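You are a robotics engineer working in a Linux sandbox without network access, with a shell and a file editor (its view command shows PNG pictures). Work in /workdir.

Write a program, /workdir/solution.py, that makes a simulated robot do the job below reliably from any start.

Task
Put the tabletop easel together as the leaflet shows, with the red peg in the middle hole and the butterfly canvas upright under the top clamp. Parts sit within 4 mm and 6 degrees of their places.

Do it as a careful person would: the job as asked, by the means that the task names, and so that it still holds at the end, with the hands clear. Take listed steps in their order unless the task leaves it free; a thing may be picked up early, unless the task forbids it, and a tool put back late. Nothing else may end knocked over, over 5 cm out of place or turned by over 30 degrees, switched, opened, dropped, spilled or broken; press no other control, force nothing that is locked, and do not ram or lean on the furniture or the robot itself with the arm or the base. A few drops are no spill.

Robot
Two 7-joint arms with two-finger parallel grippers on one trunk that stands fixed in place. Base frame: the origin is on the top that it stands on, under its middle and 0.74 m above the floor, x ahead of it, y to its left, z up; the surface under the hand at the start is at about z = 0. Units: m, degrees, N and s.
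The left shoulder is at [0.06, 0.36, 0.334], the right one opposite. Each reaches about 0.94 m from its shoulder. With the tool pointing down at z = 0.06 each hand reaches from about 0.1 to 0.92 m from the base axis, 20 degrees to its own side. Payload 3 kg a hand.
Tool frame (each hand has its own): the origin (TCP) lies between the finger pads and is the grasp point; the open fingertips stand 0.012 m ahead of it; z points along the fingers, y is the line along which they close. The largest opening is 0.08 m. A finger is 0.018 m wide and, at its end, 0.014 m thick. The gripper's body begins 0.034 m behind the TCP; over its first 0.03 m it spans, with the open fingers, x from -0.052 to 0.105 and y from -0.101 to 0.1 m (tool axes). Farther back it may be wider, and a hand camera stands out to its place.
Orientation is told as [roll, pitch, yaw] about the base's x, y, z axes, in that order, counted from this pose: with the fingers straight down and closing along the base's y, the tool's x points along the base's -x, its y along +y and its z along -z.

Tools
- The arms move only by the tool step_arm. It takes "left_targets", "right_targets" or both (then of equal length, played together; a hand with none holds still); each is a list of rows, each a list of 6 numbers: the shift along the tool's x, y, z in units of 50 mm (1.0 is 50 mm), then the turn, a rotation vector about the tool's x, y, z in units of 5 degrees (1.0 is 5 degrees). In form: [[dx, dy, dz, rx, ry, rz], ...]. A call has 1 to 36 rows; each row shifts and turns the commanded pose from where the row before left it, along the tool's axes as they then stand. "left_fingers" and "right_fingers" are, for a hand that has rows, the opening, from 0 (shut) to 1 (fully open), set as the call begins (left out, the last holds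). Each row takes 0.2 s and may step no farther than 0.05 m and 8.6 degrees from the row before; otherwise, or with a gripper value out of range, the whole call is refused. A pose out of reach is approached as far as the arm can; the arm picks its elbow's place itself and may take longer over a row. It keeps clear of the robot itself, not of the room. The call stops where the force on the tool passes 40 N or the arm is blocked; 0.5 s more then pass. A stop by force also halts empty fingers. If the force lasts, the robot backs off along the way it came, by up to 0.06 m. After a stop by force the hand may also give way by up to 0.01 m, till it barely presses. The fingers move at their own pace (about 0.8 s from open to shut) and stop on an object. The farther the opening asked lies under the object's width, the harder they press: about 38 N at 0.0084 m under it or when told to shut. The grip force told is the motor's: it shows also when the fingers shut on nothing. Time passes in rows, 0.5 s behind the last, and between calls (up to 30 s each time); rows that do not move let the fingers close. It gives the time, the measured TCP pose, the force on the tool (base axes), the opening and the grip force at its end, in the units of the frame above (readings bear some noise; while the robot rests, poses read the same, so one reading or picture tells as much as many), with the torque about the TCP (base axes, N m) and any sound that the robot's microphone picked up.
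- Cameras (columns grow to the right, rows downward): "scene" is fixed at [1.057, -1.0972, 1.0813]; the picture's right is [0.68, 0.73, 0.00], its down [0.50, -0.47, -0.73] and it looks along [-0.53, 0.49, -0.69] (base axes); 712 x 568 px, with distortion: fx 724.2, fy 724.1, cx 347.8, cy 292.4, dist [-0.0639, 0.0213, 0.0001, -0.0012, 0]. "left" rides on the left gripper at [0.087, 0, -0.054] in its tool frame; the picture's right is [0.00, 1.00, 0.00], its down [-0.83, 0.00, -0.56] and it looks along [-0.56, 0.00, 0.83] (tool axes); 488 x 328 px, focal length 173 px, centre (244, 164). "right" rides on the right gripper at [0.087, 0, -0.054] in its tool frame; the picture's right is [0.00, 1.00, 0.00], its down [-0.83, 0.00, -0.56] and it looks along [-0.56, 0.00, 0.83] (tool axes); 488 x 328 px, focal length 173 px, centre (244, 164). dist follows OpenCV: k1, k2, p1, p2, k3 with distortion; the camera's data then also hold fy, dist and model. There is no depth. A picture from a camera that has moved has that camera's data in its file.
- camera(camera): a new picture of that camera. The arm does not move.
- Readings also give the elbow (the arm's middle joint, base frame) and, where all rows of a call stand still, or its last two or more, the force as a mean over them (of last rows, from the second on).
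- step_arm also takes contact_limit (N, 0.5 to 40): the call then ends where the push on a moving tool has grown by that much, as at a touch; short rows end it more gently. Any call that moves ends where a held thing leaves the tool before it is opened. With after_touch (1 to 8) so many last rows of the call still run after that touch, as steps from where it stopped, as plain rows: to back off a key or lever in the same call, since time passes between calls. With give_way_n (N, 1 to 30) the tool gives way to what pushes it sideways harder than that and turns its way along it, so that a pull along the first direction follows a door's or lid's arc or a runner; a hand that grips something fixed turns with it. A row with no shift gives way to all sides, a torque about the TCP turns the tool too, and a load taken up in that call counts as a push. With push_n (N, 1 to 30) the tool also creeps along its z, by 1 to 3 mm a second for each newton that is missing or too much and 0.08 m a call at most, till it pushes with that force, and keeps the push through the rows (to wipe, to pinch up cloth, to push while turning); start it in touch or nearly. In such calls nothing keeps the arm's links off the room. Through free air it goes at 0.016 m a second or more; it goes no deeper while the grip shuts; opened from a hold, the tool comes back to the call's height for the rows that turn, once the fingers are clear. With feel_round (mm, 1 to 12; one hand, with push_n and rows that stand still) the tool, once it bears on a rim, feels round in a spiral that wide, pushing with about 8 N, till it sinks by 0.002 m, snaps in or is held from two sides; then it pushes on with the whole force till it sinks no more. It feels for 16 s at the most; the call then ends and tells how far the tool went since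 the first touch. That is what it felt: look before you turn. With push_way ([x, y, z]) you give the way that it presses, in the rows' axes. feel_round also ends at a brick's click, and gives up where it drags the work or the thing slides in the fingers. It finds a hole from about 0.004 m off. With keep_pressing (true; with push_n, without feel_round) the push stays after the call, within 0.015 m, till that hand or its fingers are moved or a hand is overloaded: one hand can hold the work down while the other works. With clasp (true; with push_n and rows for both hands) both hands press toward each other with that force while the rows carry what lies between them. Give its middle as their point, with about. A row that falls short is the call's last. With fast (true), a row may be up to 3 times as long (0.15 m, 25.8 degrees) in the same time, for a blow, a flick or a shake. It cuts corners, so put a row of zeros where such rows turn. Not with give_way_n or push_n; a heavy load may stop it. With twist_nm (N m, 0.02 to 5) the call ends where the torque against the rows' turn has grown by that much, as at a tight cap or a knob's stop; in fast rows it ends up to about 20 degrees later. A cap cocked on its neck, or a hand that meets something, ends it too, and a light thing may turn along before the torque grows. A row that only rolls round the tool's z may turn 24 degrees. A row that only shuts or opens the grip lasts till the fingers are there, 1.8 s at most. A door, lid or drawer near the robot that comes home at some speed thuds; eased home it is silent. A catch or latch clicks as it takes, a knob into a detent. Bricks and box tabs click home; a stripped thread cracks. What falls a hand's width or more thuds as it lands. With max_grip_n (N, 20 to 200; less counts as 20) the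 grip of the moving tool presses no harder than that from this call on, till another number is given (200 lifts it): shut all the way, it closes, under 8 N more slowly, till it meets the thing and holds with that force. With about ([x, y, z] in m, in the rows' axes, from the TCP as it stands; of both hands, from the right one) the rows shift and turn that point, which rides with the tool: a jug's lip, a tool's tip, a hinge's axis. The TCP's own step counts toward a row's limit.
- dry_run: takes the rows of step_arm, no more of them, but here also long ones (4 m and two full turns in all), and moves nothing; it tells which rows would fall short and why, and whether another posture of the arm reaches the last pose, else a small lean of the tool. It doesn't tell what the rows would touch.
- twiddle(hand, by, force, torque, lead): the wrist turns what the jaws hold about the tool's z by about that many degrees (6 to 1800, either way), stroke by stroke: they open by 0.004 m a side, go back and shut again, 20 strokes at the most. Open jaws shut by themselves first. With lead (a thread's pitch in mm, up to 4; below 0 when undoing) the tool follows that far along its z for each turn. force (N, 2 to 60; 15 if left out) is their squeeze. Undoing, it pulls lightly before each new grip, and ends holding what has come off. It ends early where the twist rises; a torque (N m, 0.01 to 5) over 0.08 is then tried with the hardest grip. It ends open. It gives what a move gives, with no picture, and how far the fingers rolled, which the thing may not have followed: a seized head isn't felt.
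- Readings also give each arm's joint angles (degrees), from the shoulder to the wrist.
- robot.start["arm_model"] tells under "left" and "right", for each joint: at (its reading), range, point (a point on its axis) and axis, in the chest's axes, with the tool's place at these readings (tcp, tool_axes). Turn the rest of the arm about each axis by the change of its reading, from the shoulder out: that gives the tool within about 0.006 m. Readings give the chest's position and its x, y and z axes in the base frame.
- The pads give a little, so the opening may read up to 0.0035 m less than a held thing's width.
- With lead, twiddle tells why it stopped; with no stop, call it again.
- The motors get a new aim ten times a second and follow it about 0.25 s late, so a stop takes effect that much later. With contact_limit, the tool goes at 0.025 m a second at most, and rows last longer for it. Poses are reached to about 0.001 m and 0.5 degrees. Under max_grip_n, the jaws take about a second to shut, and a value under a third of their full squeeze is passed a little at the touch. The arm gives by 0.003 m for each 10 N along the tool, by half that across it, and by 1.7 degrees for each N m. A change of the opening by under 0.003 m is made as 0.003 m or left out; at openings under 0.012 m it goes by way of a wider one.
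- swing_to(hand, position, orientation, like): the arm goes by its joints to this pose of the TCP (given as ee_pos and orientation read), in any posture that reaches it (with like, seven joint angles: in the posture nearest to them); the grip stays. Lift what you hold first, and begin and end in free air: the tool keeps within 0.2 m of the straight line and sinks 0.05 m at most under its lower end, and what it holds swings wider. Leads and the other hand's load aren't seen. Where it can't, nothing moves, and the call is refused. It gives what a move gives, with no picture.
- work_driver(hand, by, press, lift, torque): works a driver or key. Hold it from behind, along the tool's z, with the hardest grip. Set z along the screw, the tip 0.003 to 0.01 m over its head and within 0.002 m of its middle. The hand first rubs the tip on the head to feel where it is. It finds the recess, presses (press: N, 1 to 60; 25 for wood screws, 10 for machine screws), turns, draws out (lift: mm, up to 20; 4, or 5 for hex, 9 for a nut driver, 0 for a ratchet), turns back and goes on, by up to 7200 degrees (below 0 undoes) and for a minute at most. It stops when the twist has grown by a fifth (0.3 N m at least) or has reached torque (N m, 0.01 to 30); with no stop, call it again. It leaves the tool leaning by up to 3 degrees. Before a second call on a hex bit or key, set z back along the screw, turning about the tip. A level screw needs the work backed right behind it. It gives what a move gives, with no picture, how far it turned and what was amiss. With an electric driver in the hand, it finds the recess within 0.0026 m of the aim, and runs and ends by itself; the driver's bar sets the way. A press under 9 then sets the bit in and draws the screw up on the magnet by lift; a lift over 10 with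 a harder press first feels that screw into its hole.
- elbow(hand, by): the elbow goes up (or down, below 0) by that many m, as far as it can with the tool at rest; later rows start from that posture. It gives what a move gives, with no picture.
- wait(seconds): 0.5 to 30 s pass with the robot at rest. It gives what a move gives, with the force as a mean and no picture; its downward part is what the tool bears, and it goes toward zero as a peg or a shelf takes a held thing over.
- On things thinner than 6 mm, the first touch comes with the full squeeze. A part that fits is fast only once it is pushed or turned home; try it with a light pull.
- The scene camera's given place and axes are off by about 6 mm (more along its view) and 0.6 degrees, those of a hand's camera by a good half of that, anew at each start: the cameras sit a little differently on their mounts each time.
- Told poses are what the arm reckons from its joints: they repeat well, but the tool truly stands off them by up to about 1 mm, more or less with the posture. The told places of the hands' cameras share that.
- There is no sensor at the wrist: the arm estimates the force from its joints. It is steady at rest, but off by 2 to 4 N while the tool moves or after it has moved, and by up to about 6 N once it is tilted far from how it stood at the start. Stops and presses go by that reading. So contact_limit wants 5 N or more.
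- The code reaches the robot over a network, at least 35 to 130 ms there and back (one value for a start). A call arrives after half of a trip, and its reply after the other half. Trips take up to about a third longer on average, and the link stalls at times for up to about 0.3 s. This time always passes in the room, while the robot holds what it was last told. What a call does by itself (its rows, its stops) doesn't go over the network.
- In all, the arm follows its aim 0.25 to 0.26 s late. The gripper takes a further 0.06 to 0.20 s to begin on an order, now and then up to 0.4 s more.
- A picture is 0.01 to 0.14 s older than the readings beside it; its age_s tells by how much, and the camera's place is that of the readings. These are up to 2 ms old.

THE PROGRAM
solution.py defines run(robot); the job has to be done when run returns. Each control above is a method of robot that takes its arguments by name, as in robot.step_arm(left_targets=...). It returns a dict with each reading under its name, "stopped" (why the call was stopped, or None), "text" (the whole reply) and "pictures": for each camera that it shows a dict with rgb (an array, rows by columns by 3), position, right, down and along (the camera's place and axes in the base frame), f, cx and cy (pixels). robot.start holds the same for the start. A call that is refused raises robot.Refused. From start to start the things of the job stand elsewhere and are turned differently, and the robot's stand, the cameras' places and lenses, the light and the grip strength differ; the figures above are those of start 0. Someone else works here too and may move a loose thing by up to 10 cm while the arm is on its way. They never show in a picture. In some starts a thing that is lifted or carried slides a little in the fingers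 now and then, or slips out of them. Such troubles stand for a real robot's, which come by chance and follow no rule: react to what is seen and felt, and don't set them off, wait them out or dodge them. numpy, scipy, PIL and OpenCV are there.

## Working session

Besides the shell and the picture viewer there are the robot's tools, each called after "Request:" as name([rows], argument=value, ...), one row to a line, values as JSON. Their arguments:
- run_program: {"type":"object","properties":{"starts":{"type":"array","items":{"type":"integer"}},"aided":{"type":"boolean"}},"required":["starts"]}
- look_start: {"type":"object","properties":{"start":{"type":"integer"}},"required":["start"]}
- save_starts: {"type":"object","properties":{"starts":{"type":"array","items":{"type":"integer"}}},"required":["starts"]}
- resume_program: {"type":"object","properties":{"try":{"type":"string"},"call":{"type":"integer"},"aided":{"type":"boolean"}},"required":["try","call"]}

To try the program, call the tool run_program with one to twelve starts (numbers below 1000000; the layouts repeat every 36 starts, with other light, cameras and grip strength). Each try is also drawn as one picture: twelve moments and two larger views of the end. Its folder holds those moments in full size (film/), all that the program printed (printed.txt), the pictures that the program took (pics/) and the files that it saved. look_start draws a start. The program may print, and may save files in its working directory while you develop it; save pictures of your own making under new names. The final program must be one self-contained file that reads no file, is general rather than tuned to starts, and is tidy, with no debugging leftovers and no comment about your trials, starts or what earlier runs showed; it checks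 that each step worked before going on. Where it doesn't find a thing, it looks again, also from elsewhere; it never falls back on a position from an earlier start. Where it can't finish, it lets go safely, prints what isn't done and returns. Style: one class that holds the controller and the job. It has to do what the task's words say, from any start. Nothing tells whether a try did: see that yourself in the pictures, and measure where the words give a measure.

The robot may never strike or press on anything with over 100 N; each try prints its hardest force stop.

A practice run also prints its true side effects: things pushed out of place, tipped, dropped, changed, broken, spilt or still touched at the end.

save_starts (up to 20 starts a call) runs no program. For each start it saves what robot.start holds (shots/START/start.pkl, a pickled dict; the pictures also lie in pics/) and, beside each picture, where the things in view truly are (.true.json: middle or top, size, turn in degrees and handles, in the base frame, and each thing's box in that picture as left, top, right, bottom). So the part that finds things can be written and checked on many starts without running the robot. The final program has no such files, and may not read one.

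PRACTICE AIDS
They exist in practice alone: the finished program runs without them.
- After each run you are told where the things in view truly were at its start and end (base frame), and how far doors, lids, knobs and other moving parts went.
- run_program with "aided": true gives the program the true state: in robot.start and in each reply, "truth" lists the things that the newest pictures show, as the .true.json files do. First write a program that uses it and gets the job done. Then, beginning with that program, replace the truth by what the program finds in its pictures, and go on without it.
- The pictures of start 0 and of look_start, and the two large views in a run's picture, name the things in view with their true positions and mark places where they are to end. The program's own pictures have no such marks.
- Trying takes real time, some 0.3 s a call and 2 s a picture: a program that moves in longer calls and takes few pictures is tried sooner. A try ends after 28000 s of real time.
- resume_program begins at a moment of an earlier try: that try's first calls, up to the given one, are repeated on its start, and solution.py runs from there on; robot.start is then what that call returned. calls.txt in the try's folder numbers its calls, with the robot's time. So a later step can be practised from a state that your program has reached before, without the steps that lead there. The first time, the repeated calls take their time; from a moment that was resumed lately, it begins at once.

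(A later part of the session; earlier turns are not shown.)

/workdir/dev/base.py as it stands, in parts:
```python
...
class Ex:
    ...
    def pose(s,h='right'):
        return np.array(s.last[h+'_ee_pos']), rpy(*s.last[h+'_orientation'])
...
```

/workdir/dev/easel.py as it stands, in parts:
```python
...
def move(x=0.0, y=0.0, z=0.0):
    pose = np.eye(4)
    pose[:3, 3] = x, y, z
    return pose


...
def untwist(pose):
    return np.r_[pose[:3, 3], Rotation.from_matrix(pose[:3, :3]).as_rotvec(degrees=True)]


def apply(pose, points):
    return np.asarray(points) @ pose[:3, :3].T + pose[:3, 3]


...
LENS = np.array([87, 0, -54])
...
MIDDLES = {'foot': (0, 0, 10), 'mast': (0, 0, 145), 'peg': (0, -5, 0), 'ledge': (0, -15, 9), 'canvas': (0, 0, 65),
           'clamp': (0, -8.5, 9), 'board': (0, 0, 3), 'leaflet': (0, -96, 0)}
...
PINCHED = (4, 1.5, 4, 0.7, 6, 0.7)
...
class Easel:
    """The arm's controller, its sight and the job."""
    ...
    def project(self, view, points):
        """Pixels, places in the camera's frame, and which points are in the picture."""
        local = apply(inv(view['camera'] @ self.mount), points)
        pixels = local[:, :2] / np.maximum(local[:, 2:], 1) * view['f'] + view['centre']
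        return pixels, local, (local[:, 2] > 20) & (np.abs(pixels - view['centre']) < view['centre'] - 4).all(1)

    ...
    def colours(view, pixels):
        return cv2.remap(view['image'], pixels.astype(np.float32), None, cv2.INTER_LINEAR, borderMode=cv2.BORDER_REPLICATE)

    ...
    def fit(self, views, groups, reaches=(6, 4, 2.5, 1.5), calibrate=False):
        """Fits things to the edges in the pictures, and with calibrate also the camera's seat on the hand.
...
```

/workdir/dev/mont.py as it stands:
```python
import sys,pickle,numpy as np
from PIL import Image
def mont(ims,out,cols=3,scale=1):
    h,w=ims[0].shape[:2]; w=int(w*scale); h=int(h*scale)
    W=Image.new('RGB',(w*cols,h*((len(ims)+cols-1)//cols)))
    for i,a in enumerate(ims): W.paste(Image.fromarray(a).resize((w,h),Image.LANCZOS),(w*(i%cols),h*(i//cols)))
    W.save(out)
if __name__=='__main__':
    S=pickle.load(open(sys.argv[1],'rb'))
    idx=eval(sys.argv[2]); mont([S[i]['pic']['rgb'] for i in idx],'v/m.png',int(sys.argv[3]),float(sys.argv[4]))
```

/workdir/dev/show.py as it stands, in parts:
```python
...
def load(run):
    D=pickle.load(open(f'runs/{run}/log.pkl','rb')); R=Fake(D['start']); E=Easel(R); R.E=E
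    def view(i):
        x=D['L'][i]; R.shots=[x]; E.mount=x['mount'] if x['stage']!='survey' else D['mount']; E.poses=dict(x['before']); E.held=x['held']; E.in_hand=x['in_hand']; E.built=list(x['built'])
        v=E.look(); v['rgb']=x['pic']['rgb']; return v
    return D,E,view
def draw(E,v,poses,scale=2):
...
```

```bash
cd /workdir; sed -n 280,470p dev/easel.py
```

```text
        random = np.random.default_rng(0)
        best = (-np.inf, None)
        for trial in range(80):
            stops = list(ends)
            for share in ((0.5,), (0.05, 0.95), (0.3,), (0.7,))[trial % 4] if trial else ():
                between = ends[:1] + share * (ends[1] - ends[0])
                shift = random.uniform((-40, -120, 30), (160, 120, 260)) * min(1, 0.2 + trial / 20)
                stops.insert(-1, self.inverse(move(*shift) @ self.forward(between)[0][0], between, 20)[0][0])
            postures = np.concatenate([np.linspace(a, b, int(np.abs(b - a).max() / 3) + 2) for a, b in zip(stops, stops[1:])])
            gaps = np.minimum(self.hand_gaps(self.forward(postures)[0], obstacles), self.arm_gaps(postures, obstacles) + 20)
            wanted = np.minimum(25 if self.held == 'foot' else 45, 18 + np.abs(postures[:, None] - ends).max(2).min(1))
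            best = max(best, ((gaps / wanted).min(), stops), key=lambda option: option[0])
            if best[0] >= 1 - trial / 150:
                return best[1]
        raise RuntimeError('no clear way was found')

    def travel(self, pose, posture=None):
        """Rises to open air, swings the arm over and comes down to the pose."""
        obstacles = self.obstacles()
        if posture is None:
            cost, posture = self.posture([pose], obstacles)
            if np.isinf(cost):
                raise RuntimeError('a pose is out of reach')
        raised, above = self.open_air(self.tool, obstacles), self.open_air(pose, obstacles)
        if raised[2, 3] > self.tool[2, 3] + 1:
            self.slide(raised)
        stops = self.route(np.array([self.joints, self.inverse(above, posture[None])[0][0]]), obstacles)
        for a, b in zip(stops, stops[1:]):
            for stop in np.linspace(a, b, int(np.abs(b - a).max() / 50) + 2)[1:]:
                self.swing('right', self.forward(stop[None])[0][0], stop)
        if above[2, 3] > pose[2, 3] + 1 and self.slide(pose, touch=8):
            raise RuntimeError('the hand met something on its way down')

    # ---- Sight

    @staticmethod
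    def outline(name):
        """Points along a thing's outer edges, each with the normals of the two faces that meet there."""
        def spoke(k):
            return np.array([np.cos(k * np.pi / 12), 0, np.sin(k * np.pi / 12)])

        def rim(radius, y, z, face, sense=1):
            return [(radius * spoke(k) + (0, y, z), face * Y, sense * spoke(k)) for k in range(24)]

        if name == 'peg':
            sides = [((8.5 if y < 0 else 3.65) * spoke(k) + y * Y, spoke(k - 0.5), spoke(k + 0.5))
                     for k in range(24) for y in np.arange(-16.5, 16, 1.5)]
            return np.array(rim(8.5, -18, 0, -1) + rim(8.5, 0, 0, 1) + rim(2, 20, 0, 1)[::3] + sides)
        found, unit = [], inv(SHAPES[name])
        for box, axis, s, t in itertools.product(SHAPES[name], range(3), (-1, 1), (-1, 1)):
            u, v, w = box[:3, axis], s * box[:3, (axis + 1) % 3], t * box[:3, (axis + 2) % 3]
            count = int(norm(u)) + 1
            points = box[:3, 3] + v + w + np.outer((2 * np.arange(count) + 1) / count - 1, u)
            v, w = v / norm(v), w / norm(w)
            for side in (v - w, w - v, v + w):
                local = (points + 0.2 * side) @ unit[:, :3, :3].transpose(0, 2, 1) + unit[:, None, :3, 3]
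                points = points[~(np.abs(local) <= 1).all(2).any(0)]
            found += [(point, v, w) for point in points]
        if name == 'mast':
            for z, side in itertools.product(HOLES, (-1, 1)):
                found += rim(4, 8 * side, z, side, -1)
        return np.array(found)

    @staticmethod
    def hidden(boxes, points, eye):
        unit = inv(boxes)
        spin, length = unit[:, :3, :3].transpose(0, 2, 1), norm(eye - points, axis=1)
        start, way = points @ spin + unit[:, None, :3, 3], (eye - points) / length[:, None] @ spin + 1e-12
        enter, leave = ((-np.sign(way) - start) / way).max(2), ((np.sign(way) - start) / way).min(2)
        return (np.minimum(leave, length) - np.maximum(enter, 0) > 0.4).any(0)

    def look(self):
        picture = self.robot.camera(camera='right')['pictures']['right']
        camera = move(*np.multiply(picture['position'], 1000))
        camera[:3, :3] = Rotation.from_matrix(np.c_[picture['right'], picture['down'], picture['along']]).as_matrix()
        hand = np.r_[HAND, self.fingers(self.opening - 2, self.opening + 4)]
        return {'image': cv2.GaussianBlur(picture['rgb'].astype(np.float32), (0, 0), 0.6), 'camera': camera,
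                'f': picture['f'], 'centre': np.array([picture['cx'], picture['cy']]) - 0.5,
                'hand': self.tool @ move(1.5, 0, 1.5) @ hand}

    def project(self, view, points):
        """Pixels, places in the camera's frame, and which points are in the picture."""
        local = apply(inv(view['camera'] @ self.mount), points)
        pixels = local[:, :2] / np.maximum(local[:, 2:], 1) * view['f'] + view['centre']
        return pixels, local, (local[:, 2] > 20) & (np.abs(pixels - view['centre']) < view['centre'] - 4).all(1)

    @staticmethod
    def colours(view, pixels):
        return cv2.remap(view['image'], pixels.astype(np.float32), None, cv2.INTER_LINEAR, borderMode=cv2.BORDER_REPLICATE)

    def visible(self, view, name, pose, boxes):
        edges, eye = self.edges[name], (view['camera'] @ self.mount)[:3, 3]
        points, normals = apply(pose, edges[:, 0]), edges[:, 1:] @ pose[:3, :3].T
        facing = np.einsum('nij,nj->ni', normals, eye - points) > 0
        sharp = (normals[:, 0] * normals[:, 1]).sum(1) < 0.5
        _, local, inside = self.project(view, points)
        stride = 1 if name == 'peg' else np.clip(local[:, 2] // 120, 1, 3)
        keep = inside & facing.any(1) & (sharp | ~facing.all(1)) & (np.arange(len(points)) % stride == 0)
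        keep[keep] = ~self.hidden(np.r_[boxes, view['hand']], points[keep], eye)
        return edges[keep]

    def match(self, view, pose, edges, reach):
        """For each edge point the nearest clear edge in the picture: its pixel, its normal and a weight."""
        points = apply(pose, edges[:, 0])
        pixels = self.project(view, points)[0]
        along = self.project(view, points + np.cross(edges[:, 1], edges[:, 2]) @ pose[:3, :3].T)[0] - pixels
        along /= norm(along, axis=1, keepdims=True) + 1e-9
        across, steps = along[:, ::-1] * (1, -1), np.arange(-reach - 1, reach + 1.1, 0.5)
        line = pixels[:, None] + steps[:, None] * across[:, None]
        profile = sum(self.colours(view, line + k * along[:, None]) for k in (-1, 0, 1)) / 3
        slope = 200 * norm(profile[:, 2:] - profile[:, :-2], axis=2) / (profile[:, 1:-1].mean(2) + 60)
        left, middle, right, steps = slope[:, :-2], slope[:, 1:-1], slope[:, 2:], steps[2:-2]
        merit = ((middle >= left) & (middle > right)) * np.minimum(middle, 25) * np.exp(-1.4 * (steps / reach) ** 2)
        pick = np.arange(len(points)), merit.argmax(1)
        shift = steps[pick[1]] + 0.25 * (left - right)[pick] / np.minimum((left - 2 * middle + right)[pick], -1e-6)
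        weight = np.clip((middle[pick] - 4) / 12, 0, 1) * (merit[pick] > 0)
        return pixels + (shift * (weight > 0))[:, None] * across, across, weight

    def fit(self, views, groups, reaches=(6, 4, 2.5, 1.5), calibrate=False):
        """Fits things to the edges in the pictures, and with calibrate also the camera's seat on the hand.

        A group moves as one: it is a dict of guessed poses, a frame, and its slack in that frame.
        Returns the poses and, for each, the share of its visible edges that the pictures bear out.
        """
        poses = {name: pose for group in groups for name, pose in group[0].items()}
        slack = np.concatenate([group[2] for group in groups] + [(4, 4, 8, 1, 1, 1) if calibrate else [1e-4] * 6])
        state, mount = np.zeros(len(slack)), self.mount
        for reach in reaches:
            boxes = np.concatenate([pose @ SHAPES[name] for name, pose in {**self.poses, **poses}.items()
                                    if name != 'board' or name in poses])
            pairs = []
            for k, (members, frame, _) in enumerate(groups):
                for name, view in itertools.product(members, views):
                    edges = self.visible(view, name, poses[name], boxes)
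                    if len(edges):
                        pairs.append((slice(6 * k, 6 * k + 6), frame, name, view, edges[:, 0],
                                      *self.match(view, poses[name], edges, reach)))
            for _ in range(3):
                matrix, vector = np.diag(slack ** -2.0), -state / slack ** 2
                support = {name: np.array([0.0, 10.0]) for name in poses}
                for own, frame, name, view, points, found, across, weight in pairs:
                    pixels, local, _ = self.project(view, apply(poses[name], points))
                    error = ((found - pixels) * across).sum(1)
                    pull = np.c_[across, -(across * local[:, :2]).sum(1) / local[:, 2]] * view['f'] / local[:, 2:]
                    to_frame = inv(frame) @ view['camera'] @ self.mount
                    push, lever = pull @ to_frame[:3, :3].T, apply(to_frame, local) - state[own][:3]
                    jacobian = np.zeros((len(points), len(state)))
                    jacobian[:, own] = np.c_[push, np.radians(np.cross(lever, push))]
                    jacobian[:, -6:] = -np.c_[pull, np.radians(np.cross(local, pull))]
                    trust = weight / (1 + (4 * error / reach) ** 2)
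                    matrix += jacobian.T @ (trust[:, None] * jacobian)
                    vector += jacobian.T @ (trust * error)
                    support[name] += weight @ np.exp(-0.5 * (error / 0.6) ** 2), len(points)
                state += np.linalg.solve(matrix, vector)
                if calibrate:
                    self.mount = mount @ twist(state[-6:])
                for k, (members, frame, _) in enumerate(groups):
                    for name, pose in members.items():
                        poses[name] = frame @ twist(state[6 * k:6 * k + 6]) @ inv(frame) @ pose
        return poses, {name: borne / count for name, (borne, count) in support.items()}

    @staticmethod
    def lying(name, pose):
        """The group for a thing that lies on the table."""
        slack = LOOSE if name in ('ledge', 'clamp') else LEVEL if name in ('mast', 'canvas') else FLAT
        return {name: pose}, move(*apply(pose, MIDDLES[name])), slack

    def sweep(self, views, name, rest, area, count, cell=2.5):
        """The places and headings in the area where the outline of a thing's top fits the pictures best."""
        points, normals = apply(rest, self.edges[name][:, 0]), self.edges[name][:, 1:] @ rest[:3, :3].T
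        rim = (normals[:, :, 2].min(1) < 0.01) & (normals[:, :, 2].max(1) > 0.01)
        rim &= points[:, 2] < 1 if name == 'leaflet' else ~self.hidden(rest @ SHAPES[name], points, 1e4 * Z)
        pick = np.flatnonzero(rim)[::rim.sum() // 90 + 1]
        points, outward = points[pick], normals[pick].sum(1)[:, :2]
        outward /= norm(outward, axis=1, keepdims=True)
        levels, pad = np.round(points[:, 2] / 4) * 4, int(norm(points[:, :2], axis=1).max() / cell) + 2
        xs, ys = (np.arange(area[i] - pad * cell, area[i + 1] + pad * cell, cell) for i in (0, 2))
        slopes = {}
        for level in np.unique(levels):
            grid = np.stack(np.meshgrid(xs, ys, [level], indexing='ij'), -1).reshape(-1, 3)
            total = seen = 0
            for view in views:
                pixels, local, inside = self.project(view, grid)
                tint = self.colours(view, pixels.reshape(len(xs), -1, 2)) @ np.float32(TINTS.get(name, WOOD))
                slope = np.array(np.gradient(cv2.GaussianBlur(tint, (0, 0), 0.8)))
                weight = (inside & (pixels[:, 1] < 280)) * (300 / np.maximum(norm(local, axis=1), 100)) ** 4
                total = total + weight.reshape(tint.shape) * slope / (norm(slope, axis=0) + 6)
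                seen = seen + weight.reshape(tint.shape)
            slopes[level] = [cv2.GaussianBlur(np.float32(part / (seen + 0.05)), (0, 0), 0.8) for part in total]
        rows, columns, found = len(xs) - 2 * pad, len(ys) - 2 * pad, []
        for yaw in np.arange(0, 360, np.clip(200 / pad, 2.5, 15)):
```

```bash
cd /workdir; cat runs/009_start37/notes.txt; python3 dev/show.py 009_start37 "[11,12,13,14]" 2 1.6
```

```text
[19 survey] mount [ 1.7 -2.   4.1 -0.  -0.1 -0.1]
[19 take foot] grip [   0.   26.   54.  103. -103.   39.] 56 78 [-17.   6.  -5. 150. -25.  63. -16.]
[27 take foot] swing off [ -1.  -2.  -1. 146.  -3.  58.  24.] [  6.  -2.  -7. 146.  -4.  58.  24.]
[29 take foot] fit v [6] foot 0.67 [ 0.5  0.3 -0.7  0.2  0.1  0.3]
[29 take foot] fit v [6] foot 0.67 [-0.   0.  -0.1  0.   0.   0. ]
[31 take foot] slide (4,) {'touch': 6} err [ 0.3 -0.7 -0.2 -0.  -0.1 -0.1] F [-2.2, 0.2, 0.6] w 80.0 q [-16  12  -7 149 -26  58 -15] 
[31 take foot] fit v [7] foot 0.61 [ 0.1  0.1  0.6 -0.1  0.  -0.1]
[31 take foot] fit v [6, 7] foot 0.64 [-0.   0.  -0.1  0.1 -0.   0.1]
[33 take foot] slide (4,) {'touch': 6} err [-0.7  0.6 -0.3 -0.1 -0.1 -0. ] F [-0.3, -0.1, 0.7] w 80.0 q [-16  16  -7 148 -26  54 -13] 
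[33 take foot] fit v [8] foot 0.58 [-0.4 -0.2 -0.2 -0.1  0.1 -0.2]
[33 take foot] fit v [6, 7, 8] foot 0.61 [0.2 0.1 0.1 0.  0.  0.1]
[36 take foot] slide (10,) {} err [-0.1  0.4 -0.1 -0.1  0.  -0.1] F [-1.8, 1.0, -3.7] w 55.8 q [-16  13  -7 149 -25  57 -14] 
[37 put foot] slide () {} err [ 0.6  0.2  0.4  0.  -0.1 -0. ] F [-0.8, 0.9, -1.8] w 55.8 q [-16  11  -7 149 -25  58 -15] 
[43 put foot] slide () {'touch': 8} err [ 0.1 -0.9  0.3  0.  -0.2 -0.4] F [-0.7, 0.9, -2.4] w 55.8 q [-47  32 -10 115  21  75   9] 
[44 put foot] slide (10,) {'touch': 8} err [-0.7  0.3  0.4 -0.2  0.   0.1] F [1.0, 1.6, -2.6] w 55.8 q [-47  33 -10 114  21  74   9] 
[45 put foot] slide (10,) {'touch': 8} err [ 0.6  0.  -0.8 -0.1  0.   0.1] F [-0.6, 2.0, -2.4] w 55.8 q [-47  33 -10 115  21  74   9] 
[46 put foot] slide (10,) {'touch': 8} err [-0.2  0.4  0.5 -0.1  0.   0.1] F [-0.8, 1.3, -2.7] w 55.8 q [-47  33 -10 115  21  74   9] 
[47 put foot] slide (10,) {'touch': 8} err [-0.1  0.2 -0.2  0.3 -0.2 -0.3] F [-1.6, 1.2, -2.9] w 55.8 q [-47  33 -10 114  21  74   9] 
[47 put foot] entry
[48 put foot] slide (1.5,) {'touch': 5} err [ 0.3 -0.3  0.3  0.3  0.1  0.4] F [-1.6, 1.0, -2.0] w 55.8 q [-47  34 -10 114  21  74   9] 
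[48 put foot] depth 6/10 at 6.1 False
[49 put foot] slide (5,) {'touch': 5} err [-0.   0.5 -0.2 -0.3  0.1 -0.1] F [-1.5, 0.7, -2.0] w 55.8 q [-47  34 -10 114  22  74   8] 
[49 put foot] depth 6/10 at 5.9 False
[51 put foot] STOP stopped in row 7 (right hand): the force on the tool changed by as much as was asked; the commanded pose now lies on the row's line, as far along as the tool got [-0.1, 2.9, -3.3]
[51 put foot] slide (1,) {'touch': 5} err [ 0.7 -0.1 -1.6 -0.2  0.   0. ] F [-0.1, 2.9, -3.3] w 55.8 q [-47  34 -10 114  22  73   8] STOPPED
[51 put foot] depth 12/10 at 10.4 True
[54 put foot] slide (10,) {} err [ 0.7 -0.  -0.   0.  -0.   0. ] F [-0.4, 2.8, -0.2] w 71.8 q [-48  34 -11 106  20  81  10] 
[54 check foot] fit v [10] foot 0.62 [ 0.5 -1.2 -0.7  0.  -0.1  0.1]
[54 check foot] rel None
[54 take mast] grip [  0.   2. 276. 105. 105. -36.] 24 46 [ 47.  31.  16. 119. -24.  83.  -9.]
[65 take mast] slide () {'touch': 8} err [-0.2 -0.2  0.1 -0.1 -0.1  0.1] F [-2.5, -1.1, -1.2] w 45.9 q [ 50  30  14 120 -23  83 -10] 
[65 take mast] fit v [11] mast 0.79 [ 0.5  0.4  0.2  0.2  0.3 -0. ]
[65 take mast] fit v [11] mast 0.79 [-0.  -0.  -0.   0.   0.3  0. ]
[68 take mast] slide (4,) {'touch': 6} err [-0.1  0.5 -0.1 -0.2  0.1  0.2] F [-1.9, 1.5, -1.9] w 45.9 q [ 50  35  13 118 -24  80  -9] 
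[68 take mast] fit v [12] mast 0.77 [-0.2 -0.5  0.  -0.1  0.6 -0. ]
[68 take mast] fit v [11, 12] mast 0.79 [-0.1  0.4  0.1  0.2  1.2  0. ]
[70 take mast] slide (4,) {'touch': 6} err [-0.   0.1  0.  -0.  -0.  -0.4] F [-2.1, -0.9, -1.7] w 45.9 q [ 49  39  13 117 -25  78 -10] 
[70 take mast] fit v [13] mast 0.78 [ 0.4  0.9  0.2 -1.1  0.6  0. ]
[70 take mast] fit v [11, 12, 13] mast 0.76 [-0.3 -0.8 -0.1  0.7 -0.2 -0. ]
[73 take mast] slide (10,) {} err [-0.7  0.1  0.3  0.1  0.2  0.2] F [-2.9, 1.2, -1.3] w 23.7 q [ 48  31  14 119 -23  83 -12] 
[74 put mast] slide () {} err [-0.  -0.3  0.3  0.   0.  -0. ] F [-1.8, 0.1, -1.7] w 23.7 q [ 48  24  16 120 -21  88 -15] 
[82 put mast] swing off [ -60.   51.   13.   20.   18.  151. -133.] [ -63.   47.   18.   29.   13.  146. -134.]
[84 sight mast] fit v [14] foot 0.62 [-0.  -0.1 -1.1  0.  -0.  -0.2] mast 0.73 [-1.5 -0.   2.2  0.1  0.7 -0.1]
[86 put mast] slide (10,) {'touch': 8} err [-0.4 -0.2  0.7 -0.  -0.3 -0.1] F [0.1, 0.0, 0.4] w 23.7 q [ -56   27   -7   82   18  121 -162] 
[87 put mast] slide (10,) {'touch': 8} err [ 0.5 -0.5 -1.  -0.   0.3 -0.2] F [-0.2, 1.1, 0.9] w 23.7 q [ -56   27   -7   82   18  120 -162] 
[88 put mast] slide (10,) {'touch': 8} err [-0.5 -0.2  0.1 -0.   0.2 -0.2] F [-0.5, 0.7, 0.3] w 23.7 q [ -56   27   -7   82   18  120 -162] 
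[89 put mast] slide (10,) {'touch': 8} err [ 0.4  0.4 -0.5  0.2 -0.   0.4] F [0.4, 0.9, -0.6] w 23.7 q [ -56   27   -8   82   18  120 -161] 
[89 put mast] entry
[90 put mast] STOP stopped in row 4 (right hand): the force on the tool changed by as much as was asked; the commanded pose now lies on the row's line, as far along as the tool got [0.9, 0.8, 1.5]
[90 put mast] slide (1.5,) {'touch': 5} err [-8.1  0.8 -9.8  0.2 -0.1  0.4] F [0.9, 0.8, 1.5] w 23.7 q [ -56   27   -8   82   18  120 -162] STOPPED
[90 put mast] depth 14/44 at 1.2 True
[93 put mast] slide (10,) {} err [-0.7  0.1  0.1 -0.   0.1  0.1] F [-1.1, 1.5, 0.3] w 39.7 q [ -59   38   -7   59   20  132 -160] 
[93 check mast] fit v [16] mast 0.10 [-2.1 -2.4 -3.2  1.8  0.1  0.7]
[93 check mast] rel [-0.8 -3.2 39.5  1.7 -0.   0.3]
[93 take peg] grip [   0.  -18.    8. -116.  116.   21.] 17 39 [  26.   18.   14.  137.   14.   42. -148.]
[102 take peg] fit v [17] peg 0.58 [ 0.   0.2  0.  -0.  -0.   1.2]
[102 take peg] fit v [17] peg 0.58 [ 0. -0.  0. -0. -0.  0.]
[104 take peg] slide (4,) {'touch': 6} err [ 0.1  0.5  0.4 -0.1  0.2 -0.2] F [-1.7, 1.9, 0.1] w 39.7 q [  28   23   13  136   14   37 -150] 
[104 take peg] fit v [18] peg 0.52 [ 0.7  0.5  0.1 -0.  -0.  -2.3]
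[104 take peg] fit v [17, 18] peg 0.56 [-0.4 -0.3  0.  -0.  -0.   1.3]
[106 take peg] slide (4,) {'touch': 6} err [-0.6  0.1  0.3  0.1  0.2  0.2] F [-0.6, -0.2, -1.7] w 39.7 q [  28   27   13  135   14   34 -149] 
[106 take peg] fit v [19] peg 0.60 [-2.7 -0.1 -0.1 -0.  -0.   1.8]
[106 take peg] fit v [17, 18, 19] peg 0.57 [ 2.2 -0.   0.2 -0.  -0.1 -0.6]
[109 take peg] slide (10,) {} err [-0.2 -0.3 -0.3 -0.1  0.   0. ] F [-0.7, 0.0, -0.1] w 16.3 q [  27   18   14  137   14   42 -148] 
[116 put peg] swing off [ -6.   4.  -4. 137. -26.  72.   1.] [  2.   4. -11. 138. -26.  72.   0.]
[118 put peg] swing off [-16.  -0.  -8. 138. -39.  81.  48.] [ -6.  -0. -18. 138. -39.  81.  48.]
[120 put peg] slide () {'touch': 8} err [ 0.3 -0.5 -0.5 -0.5 -0.1  0. ] F [-1.7, -0.7, 0.6] w 16.2 q [-18  12 -13 136 -43  72  62] 
[120 sight peg] fit v [20] foot 0.61 [ 0.7 -1.2  1.  -0.3  0.   0.1] mast 0.15 [ 0.7 -1.2  1.  -0.3  0.   0.1] peg 0.58 [ 5.8  0.1 -2.7 -0.   6.7  0. ]
[120 sight peg] fit v [20] mast 0.26 [ 0.4  1.   1.7 -0.7 -0.5  0. ]
[122 put peg] slide (10,) {'touch': 8} err [-0.2  0.2 -0.   0.2  0.2  0.2] F [-2.8, -0.9, -1.1] w 16.0 q [-18  13 -14 134 -50  70  63] 
[122 put peg] entry
[125 put peg] slide (1.5,) {'touch': 5} err [-0.1  0.7 -0.1  0.1 -0.2 -0.1] F [-2.2, 1.6, -1.0] w 16.0 q [-18  15 -14 133 -50  69  62] 
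[125 put peg] depth 14/23 at 14.1 False
[126 put peg] slide (5,) {'touch': 5} err [ 0.3 -0.6 -0.   0.1 -0.1 -0. ] F [-1.8, 1.8, -0.6] w 16.0 q [-18  15 -15 133 -50  69  62] 
[126 put peg] depth 19/23 at 18.7 False
[127 put peg] slide (1,) {'touch': 5} err [-0.7 -0.   0.2 -0.3  0.1 -0.2] F [-1.4, 1.8, -0.6] w 16.0 q [-19  15 -15 132 -50  68  61] 
[127 put peg] depth 23/23 at 23.2 False
[130 put peg] slide (10,) {} err [ 1.2 -0.1 -0.4 -0.  -0.1 -0.1] F [-1.6, -1.9, 0.2] w 32.0 q [-16  14 -12 128 -45  76  59] 
[130 check peg] fit v [22] peg 0.23 [0.4 0.1 1.6 0.2 0.  0.3]
[130 check peg] rel [ -1.2   0.3   1.3  -0.2 -54.9   0.6]
[130 take ledge] grip [-62. -20.  17. 166.   0.  69.] 32.2 54.2 [ -5.  26.   8. 124.   7.  74.  12.]
[135 take ledge] fit v [23] ledge 0.75 [ 0.4  0.5 -0.2  0.2  0.2 -0. ]
[135 take ledge] fit v [23] ledge 0.75 [-0.  -0.  -0.1 -0.1  0.1  0. ]
[138 take ledge] slide (4,) {'touch': 6} err [-0.7  0.5 -0.4  0.2 -0.2  0. ] F [0.0, 0.2, 0.0] w 54.1 q [ -1  31   4 123   8  71  10] 
[138 take ledge] fit v [24] ledge 0.80 [ 0.2  0.1  0.1  0.7 -0.4 -0. ]
[138 take ledge] fit v [23, 24] ledge 0.78 [-0.1 -0.  -0.1 -0.3  0.1  0. ]
[140 take ledge] slide (4,) {'touch': 6} err [ 0.3  0.4 -0.4  0.2 -0.   0. ] F [-1.0, 1.3, -0.9] w 54.1 q [ -1  34   4 122   8  68   9] 
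[140 take ledge] fit v [25] ledge 0.80 [ 0.1  0.1  0.2  0.7 -0.6 -0. ]
[140 take ledge] fit v [23, 24, 25] ledge 0.79 [-0.1 -0.  -0.1 -0.3  0.2  0. ]
[143 take ledge] STOP stopped in row 5 (right hand): the held thing left the tool; the commanded pose is now the measured one [-0.4, 1.2, -1.3]
[143 take ledge] TROUBLE the ledge slipped out of the fingers
[145 start] slide () {} err [ 0.2  0.1 -0.3  0.  -0.1  0. ] F [-0.7, 1.3, 0.0] w 9.9 q [ -2  20   5 125   9  80  10] 
```

View /workdir/v/m.png

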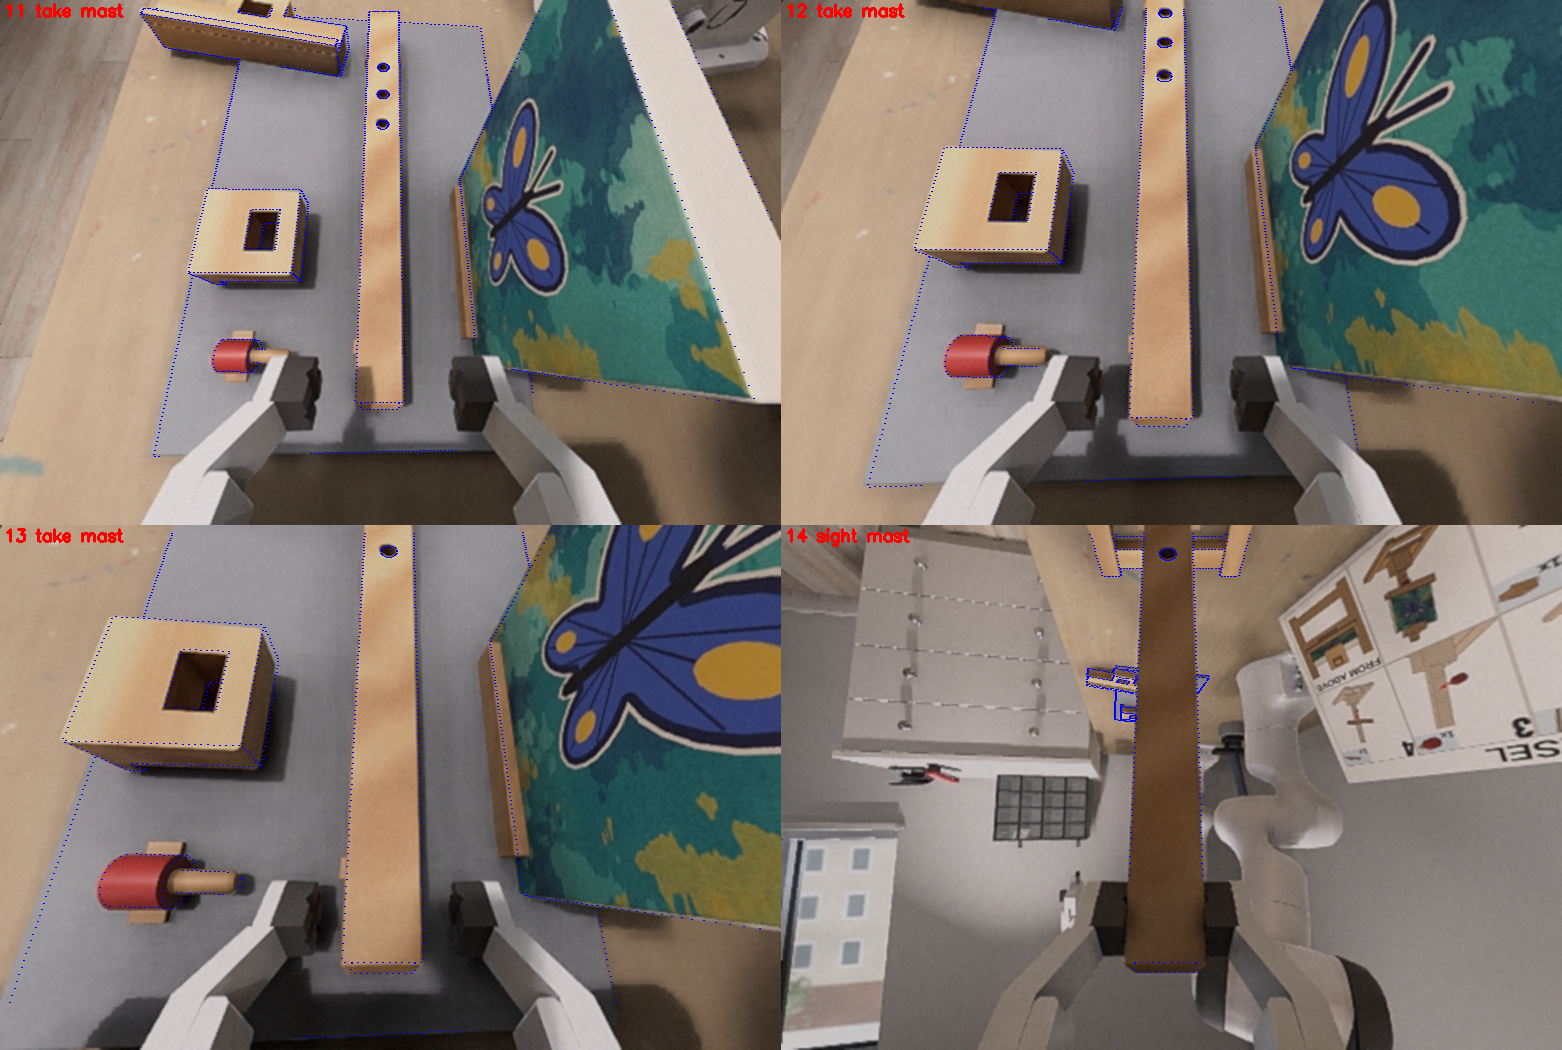

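View /workdir/start0/pics/000_scene.png

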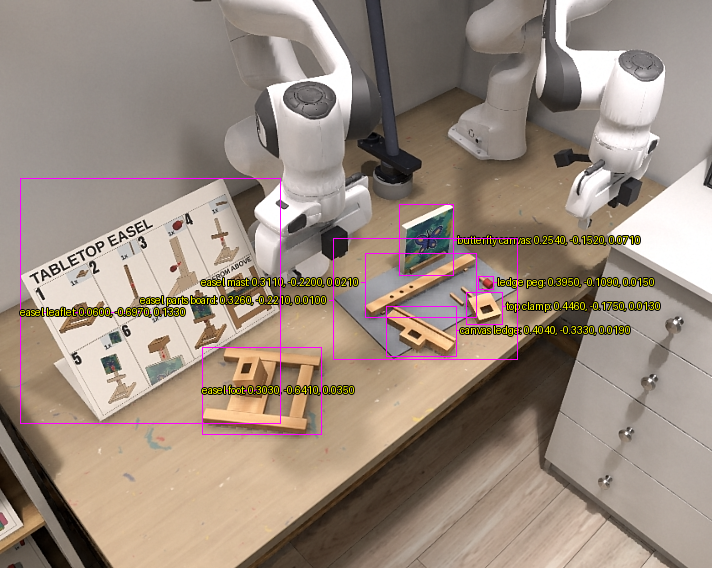

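```bash
cd /workdir; cat > dev/t1.py <<'EOF'
from show import *
D,E,view=load('009_start37')
def match(self, view, pose, edges, reach):
    points = apply(pose, edges[:, 0])
    pixels = self.project(view, points)[0]
    along = self.project(view, points + np.cross(edges[:, 1], edges[:, 2]) @ pose[:3, :3].T)[0] - pixels
    along /= norm(along, axis=1, keepdims=True) + 1e-9
    across, steps = along[:, ::-1] * (1, -1), np.arange(-reach - 1, reach + 1.1, 0.5)
    line = pixels[:, None] + steps[:, None] * across[:, None]
    profile = sum(self.colours(view, line + k * along[:, None]) for k in (-1, 0, 1)) / 3
    raw = norm(profile[:, 2:] - profile[:, :-2], axis=2)
    slope = 200 * raw / (profile[:, 1:-1].mean(2) + 60)
    L=slope if MODE==0 else raw if MODE==1 else norm(profile[:, 2:]**G - profile[:, :-2]**G, axis=2)
    left, middle, right, steps = L[:, :-2], L[:, 1:-1], L[:, 2:], steps[2:-2]
    merit = ((middle >= left) & (middle > right)) * np.minimum(slope[:,1:-1], 25) * np.exp(-1.4 * (steps / reach) ** 2)
    pick = np.arange(len(points)), merit.argmax(1)
    shift = steps[pick[1]] + 0.25 * (left - right)[pick] / np.minimum((left - 2 * middle + right)[pick], -1e-6)
    weight = np.clip((slope[:,1:-1][pick] - 4) / 12, 0, 1) * (merit[pick] > 0)
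    return pixels + (shift * (weight > 0))[:, None] * across, across, weight
Easel.match=match
for MODE,G in ((0,1),(1,1),(2,1.5),(2,2.2)):
    print(MODE,G)
    for i in (14,15):
        v=view(i); x=D['L'][i]; T=x['tool']@D['L'][14]['in_hand']
        P,s=E.fit([v],[({'mast':T},x['tool'],PINCHED)])
        print(' held',i,round(s['mast'],2),untwist(inv(T)@P['mast']), apply(inv(T)@P['mast'],(0,0,276)))
    for i,n in ((6,'foot'),(7,'foot'),(8,'foot'),(11,'mast'),(12,'mast'),(13,'mast'),(23,'ledge'),(24,'ledge'),(25,'ledge')):
        v=view(i); x=D['L'][i]; T=x['before'][n]
        P,s=E.fit([v],[({n:T},move(*apply(T,MIDDLES[n])),(9,9,9,5,5,5))])
        print('  ',i,n,round(s[n],2),apply(P[n],MIDDLES[n]),end='' if i not in (8,13,25) else '\n')
EOF
python3 dev/t1.py
```

```text
0 1
 held 14 0.73 [-0.8  0.8 -0.8  0.7  0.1  0.1] [ -0.   -2.6 275.2]
 held 15 0.63 [-0.6  3.2  1.8  1.3  0.1  0.1] [  0.   -3.3 277.7]
   6 foot 0.67 [ 288.4 -537.8    9.4]   7 foot 0.61 [ 288.6 -537.8   10.2]   8 foot 0.58 [ 288.2 -537.9    9.7]
   11 mast 0.79 [ 288.  -162.5   21.9]   12 mast 0.77 [ 287.7 -162.9   22. ]   13 mast 0.83 [ 289.4 -162.    22.1]
   23 ledge 0.75 [ 390.  -299.2   15.5]   24 ledge 0.8 [ 390.2 -299.2   15.6]   25 ledge 0.8 [ 390.2 -299.2   15.7]
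1 1
 held 14 0.78 [-0.8  0.4 -1.   0.4  0.2  0. ] [ -0.   -1.7 275. ]
 held 15 0.69 [-0.5  3.   1.6  1.2  0.1  0.1] [  0.   -2.5 277.5]
   6 foot 0.68 [ 288.4 -537.9    9.1]   7 foot 0.62 [ 288.6 -537.8   10. ]   8 foot 0.6 [ 288.2 -537.9    9.7]
   11 mast 0.83 [ 288.2 -162.6   21.8]   12 mast 0.85 [ 287.9 -162.7   21.7]   13 mast 0.82 [ 289.6 -161.9   22.3]
   23 ledge 0.77 [ 389.9 -299.3   15.1]   24 ledge 0.82 [ 390.1 -299.2   15.4]   25 ledge 0.83 [ 390.2 -299.2   15.5]
2 1.5
 held 14 0.8 [-0.9  0.2 -1.1  0.3  0.2  0. ] [ -0.   -1.3 274.9]
 held 15 0.74 [-0.5  2.9  1.4  1.   0.1  0.1] [  0.1  -2.  277.4]
   6 foot 0.67 [ 288.4 -538.     9. ]   7 foot 0.62 [ 288.6 -537.8   10. ]   8 foot 0.6 [ 288.2 -538.     9.7]
   11 mast 0.75 [ 288.3 -162.6   21.7]   12 mast 0.84 [ 287.9 -162.5   21.5]   13 mast 0.82 [ 289.7 -161.8   22.4]
   23 ledge 0.77 [ 389.9 -299.3   15. ]   24 ledge 0.81 [ 390.1 -299.3   15.3]   25 ledge 0.82 [ 390.2 -299.3   15.2]
2 2.2
 held 14 0.82 [-0.9 -0.4 -1.2  0.1  0.2  0. ] [  0.   -0.8 274.8]
 held 15 0.77 [-0.6  2.4  1.3  0.8  0.1  0.1] [  0.1  -1.6 277.3]
   6 foot 0.67 [ 288.4 -538.1    8.9]   7 foot 0.61 [ 288.6 -537.9    9.9]   8 foot 0.58 [ 288.2 -538.     9.7]
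   11 mast 0.61 [ 287.4 -162.6   22.1]   12 mast 0.61 [ 287.7 -162.2   21.4]   13 mast 0.81 [ 289.4 -161.5   22.2]
   23 ledge 0.74 [ 389.9 -299.2   14.8]   24 ledge 0.77 [ 390.1 -299.2   15.2]   25 ledge 0.79 [ 390.1 -299.4   15. ]
```

```bash
cd /workdir; cat > dev/t2.py <<'EOF'
from show import *
D,E,view=load('009_start37')
ims=[]
for i in (13,14,15):
    v=view(i); x=D['L'][i]; T=x['tool']@D['L'][14]['in_hand']
    im=draw(E,v,{'mast':T},4)
    ims.append(np.r_[im[0:50*4,185*4:305*4],im[210*4:300*4,185*4:305*4]])
mont(ims,'v/m.png',3,1)
EOF
python3 dev/t2.py
```

```text
(no output)
```

View /workdir/v/m.png

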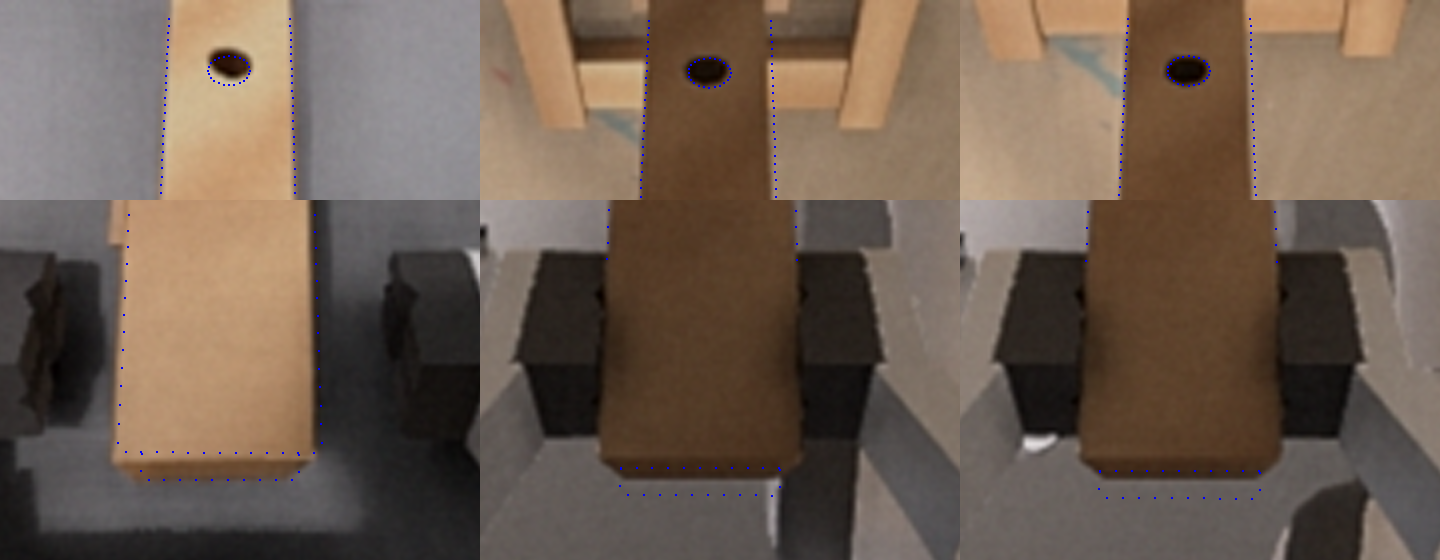

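```bash
cd /workdir; cat > dev/t2.py <<'EOF'
from show import *
np.set_printoptions(precision=2)
D,E,view=load('009_start37')
for i in range(5,26):
    v=view(i); x=D['L'][i]
    print(i,x['stage'],untwist(inv(x['tool'])@v['camera']), untwist(x['in_hand']) if x['held'] else '', x['pic'].get('age_s'))
EOF
python3 dev/t2.py
```

```text
5 survey [ 87.38   0.21 -53.27 -26.86 -26.75  87.08]  0.101
6 take foot [ 86.65   1.01 -52.98 -26.79 -26.89  87.11]  0.104
7 take foot [ 86.76   1.42 -53.41 -26.83 -26.85  87.15]  0.089
8 take foot [ 86.41   1.05 -53.06 -26.76 -26.89  87.05]  0.119
9 put foot [ 87.14  -0.46 -52.95 -26.83 -26.75  87.08] [ -16.21   -0.     58.46 -103.03  103.03  -39.19] 0.114
10 check foot [ 87.43  -0.16 -52.55 -26.87 -26.85  87.05]  0.098
11 take mast [ 85.74   0.5  -54.15 -26.76 -26.74  87.14]  0.094
12 take mast [ 86.     0.45 -53.92 -26.73 -26.82  87.09]  0.092
13 take mast [ 85.76   0.3  -54.27 -26.69 -26.8   87.1 ]  0.089
14 sight mast [ 86.34   0.12 -52.81 -26.75 -26.78  87.04] [ 168.87    0.    218.11 -105.1  -105.1    36.63] 0.114
15 put mast [ 86.13   0.28 -52.38 -26.74 -26.81  87.09] [ 170.01   -0.75  218.19 -104.7  -104.51   37.07] 0.11
16 check mast [ 86.62   0.22 -52.68 -26.79 -26.8   87.04]  0.104
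17 take peg [ 86.21  -0.36 -52.89 -26.74 -26.74  87.11]  0.113
18 take peg [ 86.39  -0.99 -53.31 -26.78 -26.82  87.12]  0.101
19 take peg [ 86.54  -0.99 -52.94 -26.94 -26.7   87.09]  0.121
20 sight peg [ 87.7    0.18 -53.37 -26.81 -26.83  87.11] [ -14.1    -0.     13.62  116.36 -116.36  -20.59] 0.114
21 put peg [ 87.32   0.32 -53.44 -26.81 -26.85  87.1 ] [  -6.57    0.09   12.43  112.39 -112.34  -26.75] 0.097
22 check peg [ 87.72   0.36 -53.77 -26.76 -26.79  87.14]  0.108
23 take ledge [ 86.71   0.75 -53.06 -26.82 -26.82  87.11]  0.107
24 take ledge [ 86.42   0.71 -53.22 -26.81 -26.82  87.1 ]  0.11
25 take ledge [ 86.64   0.77 -52.97 -26.89 -26.87  87.09]  0.107
```

```bash
cd /workdir; cat > dev/t2.py <<'EOF'
from show import *
np.set_printoptions(precision=2)
D,E,view=load('009_start37')
A=[];B=[]
for i in range(0,26):
    v=view(i); x=D['L'][i]
    d=v['camera'][:3,3]-apply(x['tool'],LENS)
    print(i,x['stage'][:10].ljust(10),d, x['tool'][:3,3].round(),np.round(x['read']['right_joint angles']))
    A.append(np.c_[np.eye(3),x['tool'][:3,:3]]);B.append(d)
s=np.linalg.lstsq(np.concatenate(A),np.concatenate(B),rcond=None)[0]; print(s,(np.concatenate(A)@s-np.concatenate(B)).std())
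print({k:v for k,v in D['L'][3]['pic'].items() if k!='rgb'}); print(D['L'][3]['read']['text'])
EOF
python3 dev/t2.py
```

```text
0 survey     [-0.42  0.97 -0.75] [ 414. -620.  256.] [-32.  -8.  -9. 139.  13.  59.  47.]
1 survey     [-0.07  0.88 -0.69] [ 412. -591.  299.] [-23.  -8.  -7. 131.  -8.  76. -17.]
2 survey     [-0.4   1.2  -0.95] [ 424. -554.  245.] [-17. -16.  -6. 150. -23.  47. -78.]
3 survey     [-0.35  1.61 -0.48] [ 414. -200.  245.] [ 22. -17.   8. 150. -14.  54. -57.]
4 survey     [ 0.11  0.97 -0.6 ] [ 432. -249.  299.] [ 10. -13.   6. 136.   3.  78.   4.]
5 survey     [-0.15  0.57 -0.61] [ 460. -177.  255.] [ 16. -10.   4. 142.  19.  54.  64.]
6 take foot  [-0.63  0.89 -0.99] [ 313. -533.  114.] [-16.   6.  -7. 150. -25.  63. -16.]
7 take foot  [-0.53  1.34 -0.59] [ 314. -533.   79.] [-16.  12.  -7. 149. -26.  58. -15.]
8 take foot  [-0.41  0.99 -1.09] [ 314. -532.   54.] [-16.  16.  -7. 148. -26.  54. -13.]
9 put foot   [-0.6   0.7  -0.69] [ 348. -716.   65.] [-47.  33. -10. 114.  21.  74.   9.]
10 check foot [-0.37  1.24 -0.79] [ 354. -756.   99.] [-48.  34. -11. 106.  20.  81.  10.]
11 take mast  [-0.51  0.92 -0.88] [293. -32.  83.] [ 50.  30.  14. 120. -23.  83. -10.]
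12 take mast  [-0.48  0.57 -0.81] [293. -31.  49.] [ 50.  35.  13. 118. -24.  80.  -9.]
13 take mast  [-0.34  0.99 -0.78] [293. -32.  24.] [ 49.  39.  13. 117. -25.  78. -10.]
14 sight mast [-0.35  1.3  -0.26] [ 366. -826.  354.] [ -58.   37.   -8.   64.   19.  128. -161.]
15 put mast   [-0.58  1.73 -0.33] [ 358. -782.  337.] [ -56.   27.   -8.   82.   18.  120. -161.]
16 check mast [-0.43  1.21 -0.53] [ 365. -826.  374.] [ -59.   38.   -7.   59.   20.  132. -160.]
17 take peg   [-1.1   0.44 -0.76] [381. -46.  83.] [  28.   18.   13.  136.   16.   42. -149.]
18 take peg   [-0.77  1.02 -0.44] [380. -46.  48.] [  28.   23.   13.  136.   14.   37. -150.]
19 take peg   [-0.73  1.04 -0.84] [380. -46.  23.] [  28.   27.   13.  135.   14.   34. -149.]
20 sight peg  [-0.66  0.44 -0.53] [ 335. -664.  161.] [-18.  12. -13. 136. -43.  72.  62.]
21 put peg    [-0.37  0.09 -0.61] [ 352. -691.  166.] [-18.  13. -14. 134. -50.  70.  63.]
22 check peg  [-0.34  0.59 -0.48] [ 395. -685.  197.] [-16.  14. -12. 128. -45.  76.  59.]
23 take ledge [-0.31  0.81 -0.88] [ 451. -307.   84.] [ -1.  26.   4. 124.   8.  75.  10.]
24 take ledge [-0.01  0.71 -0.98] [ 453. -307.   47.] [ -1.  31.   4. 123.   8.  71.  10.]
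25 take ledge [-0.32  0.84 -0.99] [ 452. -306.   23.] [ -1.  34.   4. 122.   8.  68.   9.]
[-0.38  0.92 -0.34 -0.37  0.01  0.36] 0.1824506160407365
{'position': array([ 0.42, -0.27,  0.32]), 'right': array([-1.  , -0.09, -0.  ]), 'down': array([-0.09,  0.94,  0.33]), 'along': array([-0.02,  0.33, -0.94]), 'f': 172.8, 'cx': 244.0, 'cy': 164.0, 'age_s': 0.106}
clock: 13.4
left_ee_pos: [0.5503, 0.1699, 0.5502]
left_orientation: [-0.1, -0.1, -0.2]
left_wrist_force: [2.0, 0.6, 2.8]
left_ft_torque: [0.12, 0.2, 0.02]
left_grip_width: 0.08
left_finger_force: 0.1
left_joint angles: [22.2, -4.4, -0.9, 91.5, 0.0, 92.8, 21.1]
left_elbow: [0.114, 0.339, 0.655]
right_ee_pos: [0.4136, -0.2004, 0.245]
right_orientation: [-0.3, 15.0, 95.1]
right_wrist_force: [-0.7, -0.4, -0.7]
right_ft_torque: [0.18, -0.29, 0.02]
right_grip_width: 0.08
right_finger_force: 0.0
right_joint angles: [21.9, -17.4, 7.5, 150.5, -14.4, 53.6, -56.8]
right_elbow: [0.0409, -0.3558, 0.66]
chest position: [-0.0002, -0.0001, 0.3341]
chest axes: [[1.0, 0.0001, 0.0], [-0.0001, 1.0, 0.0], [0.0, 0.0, 1.0]]
```

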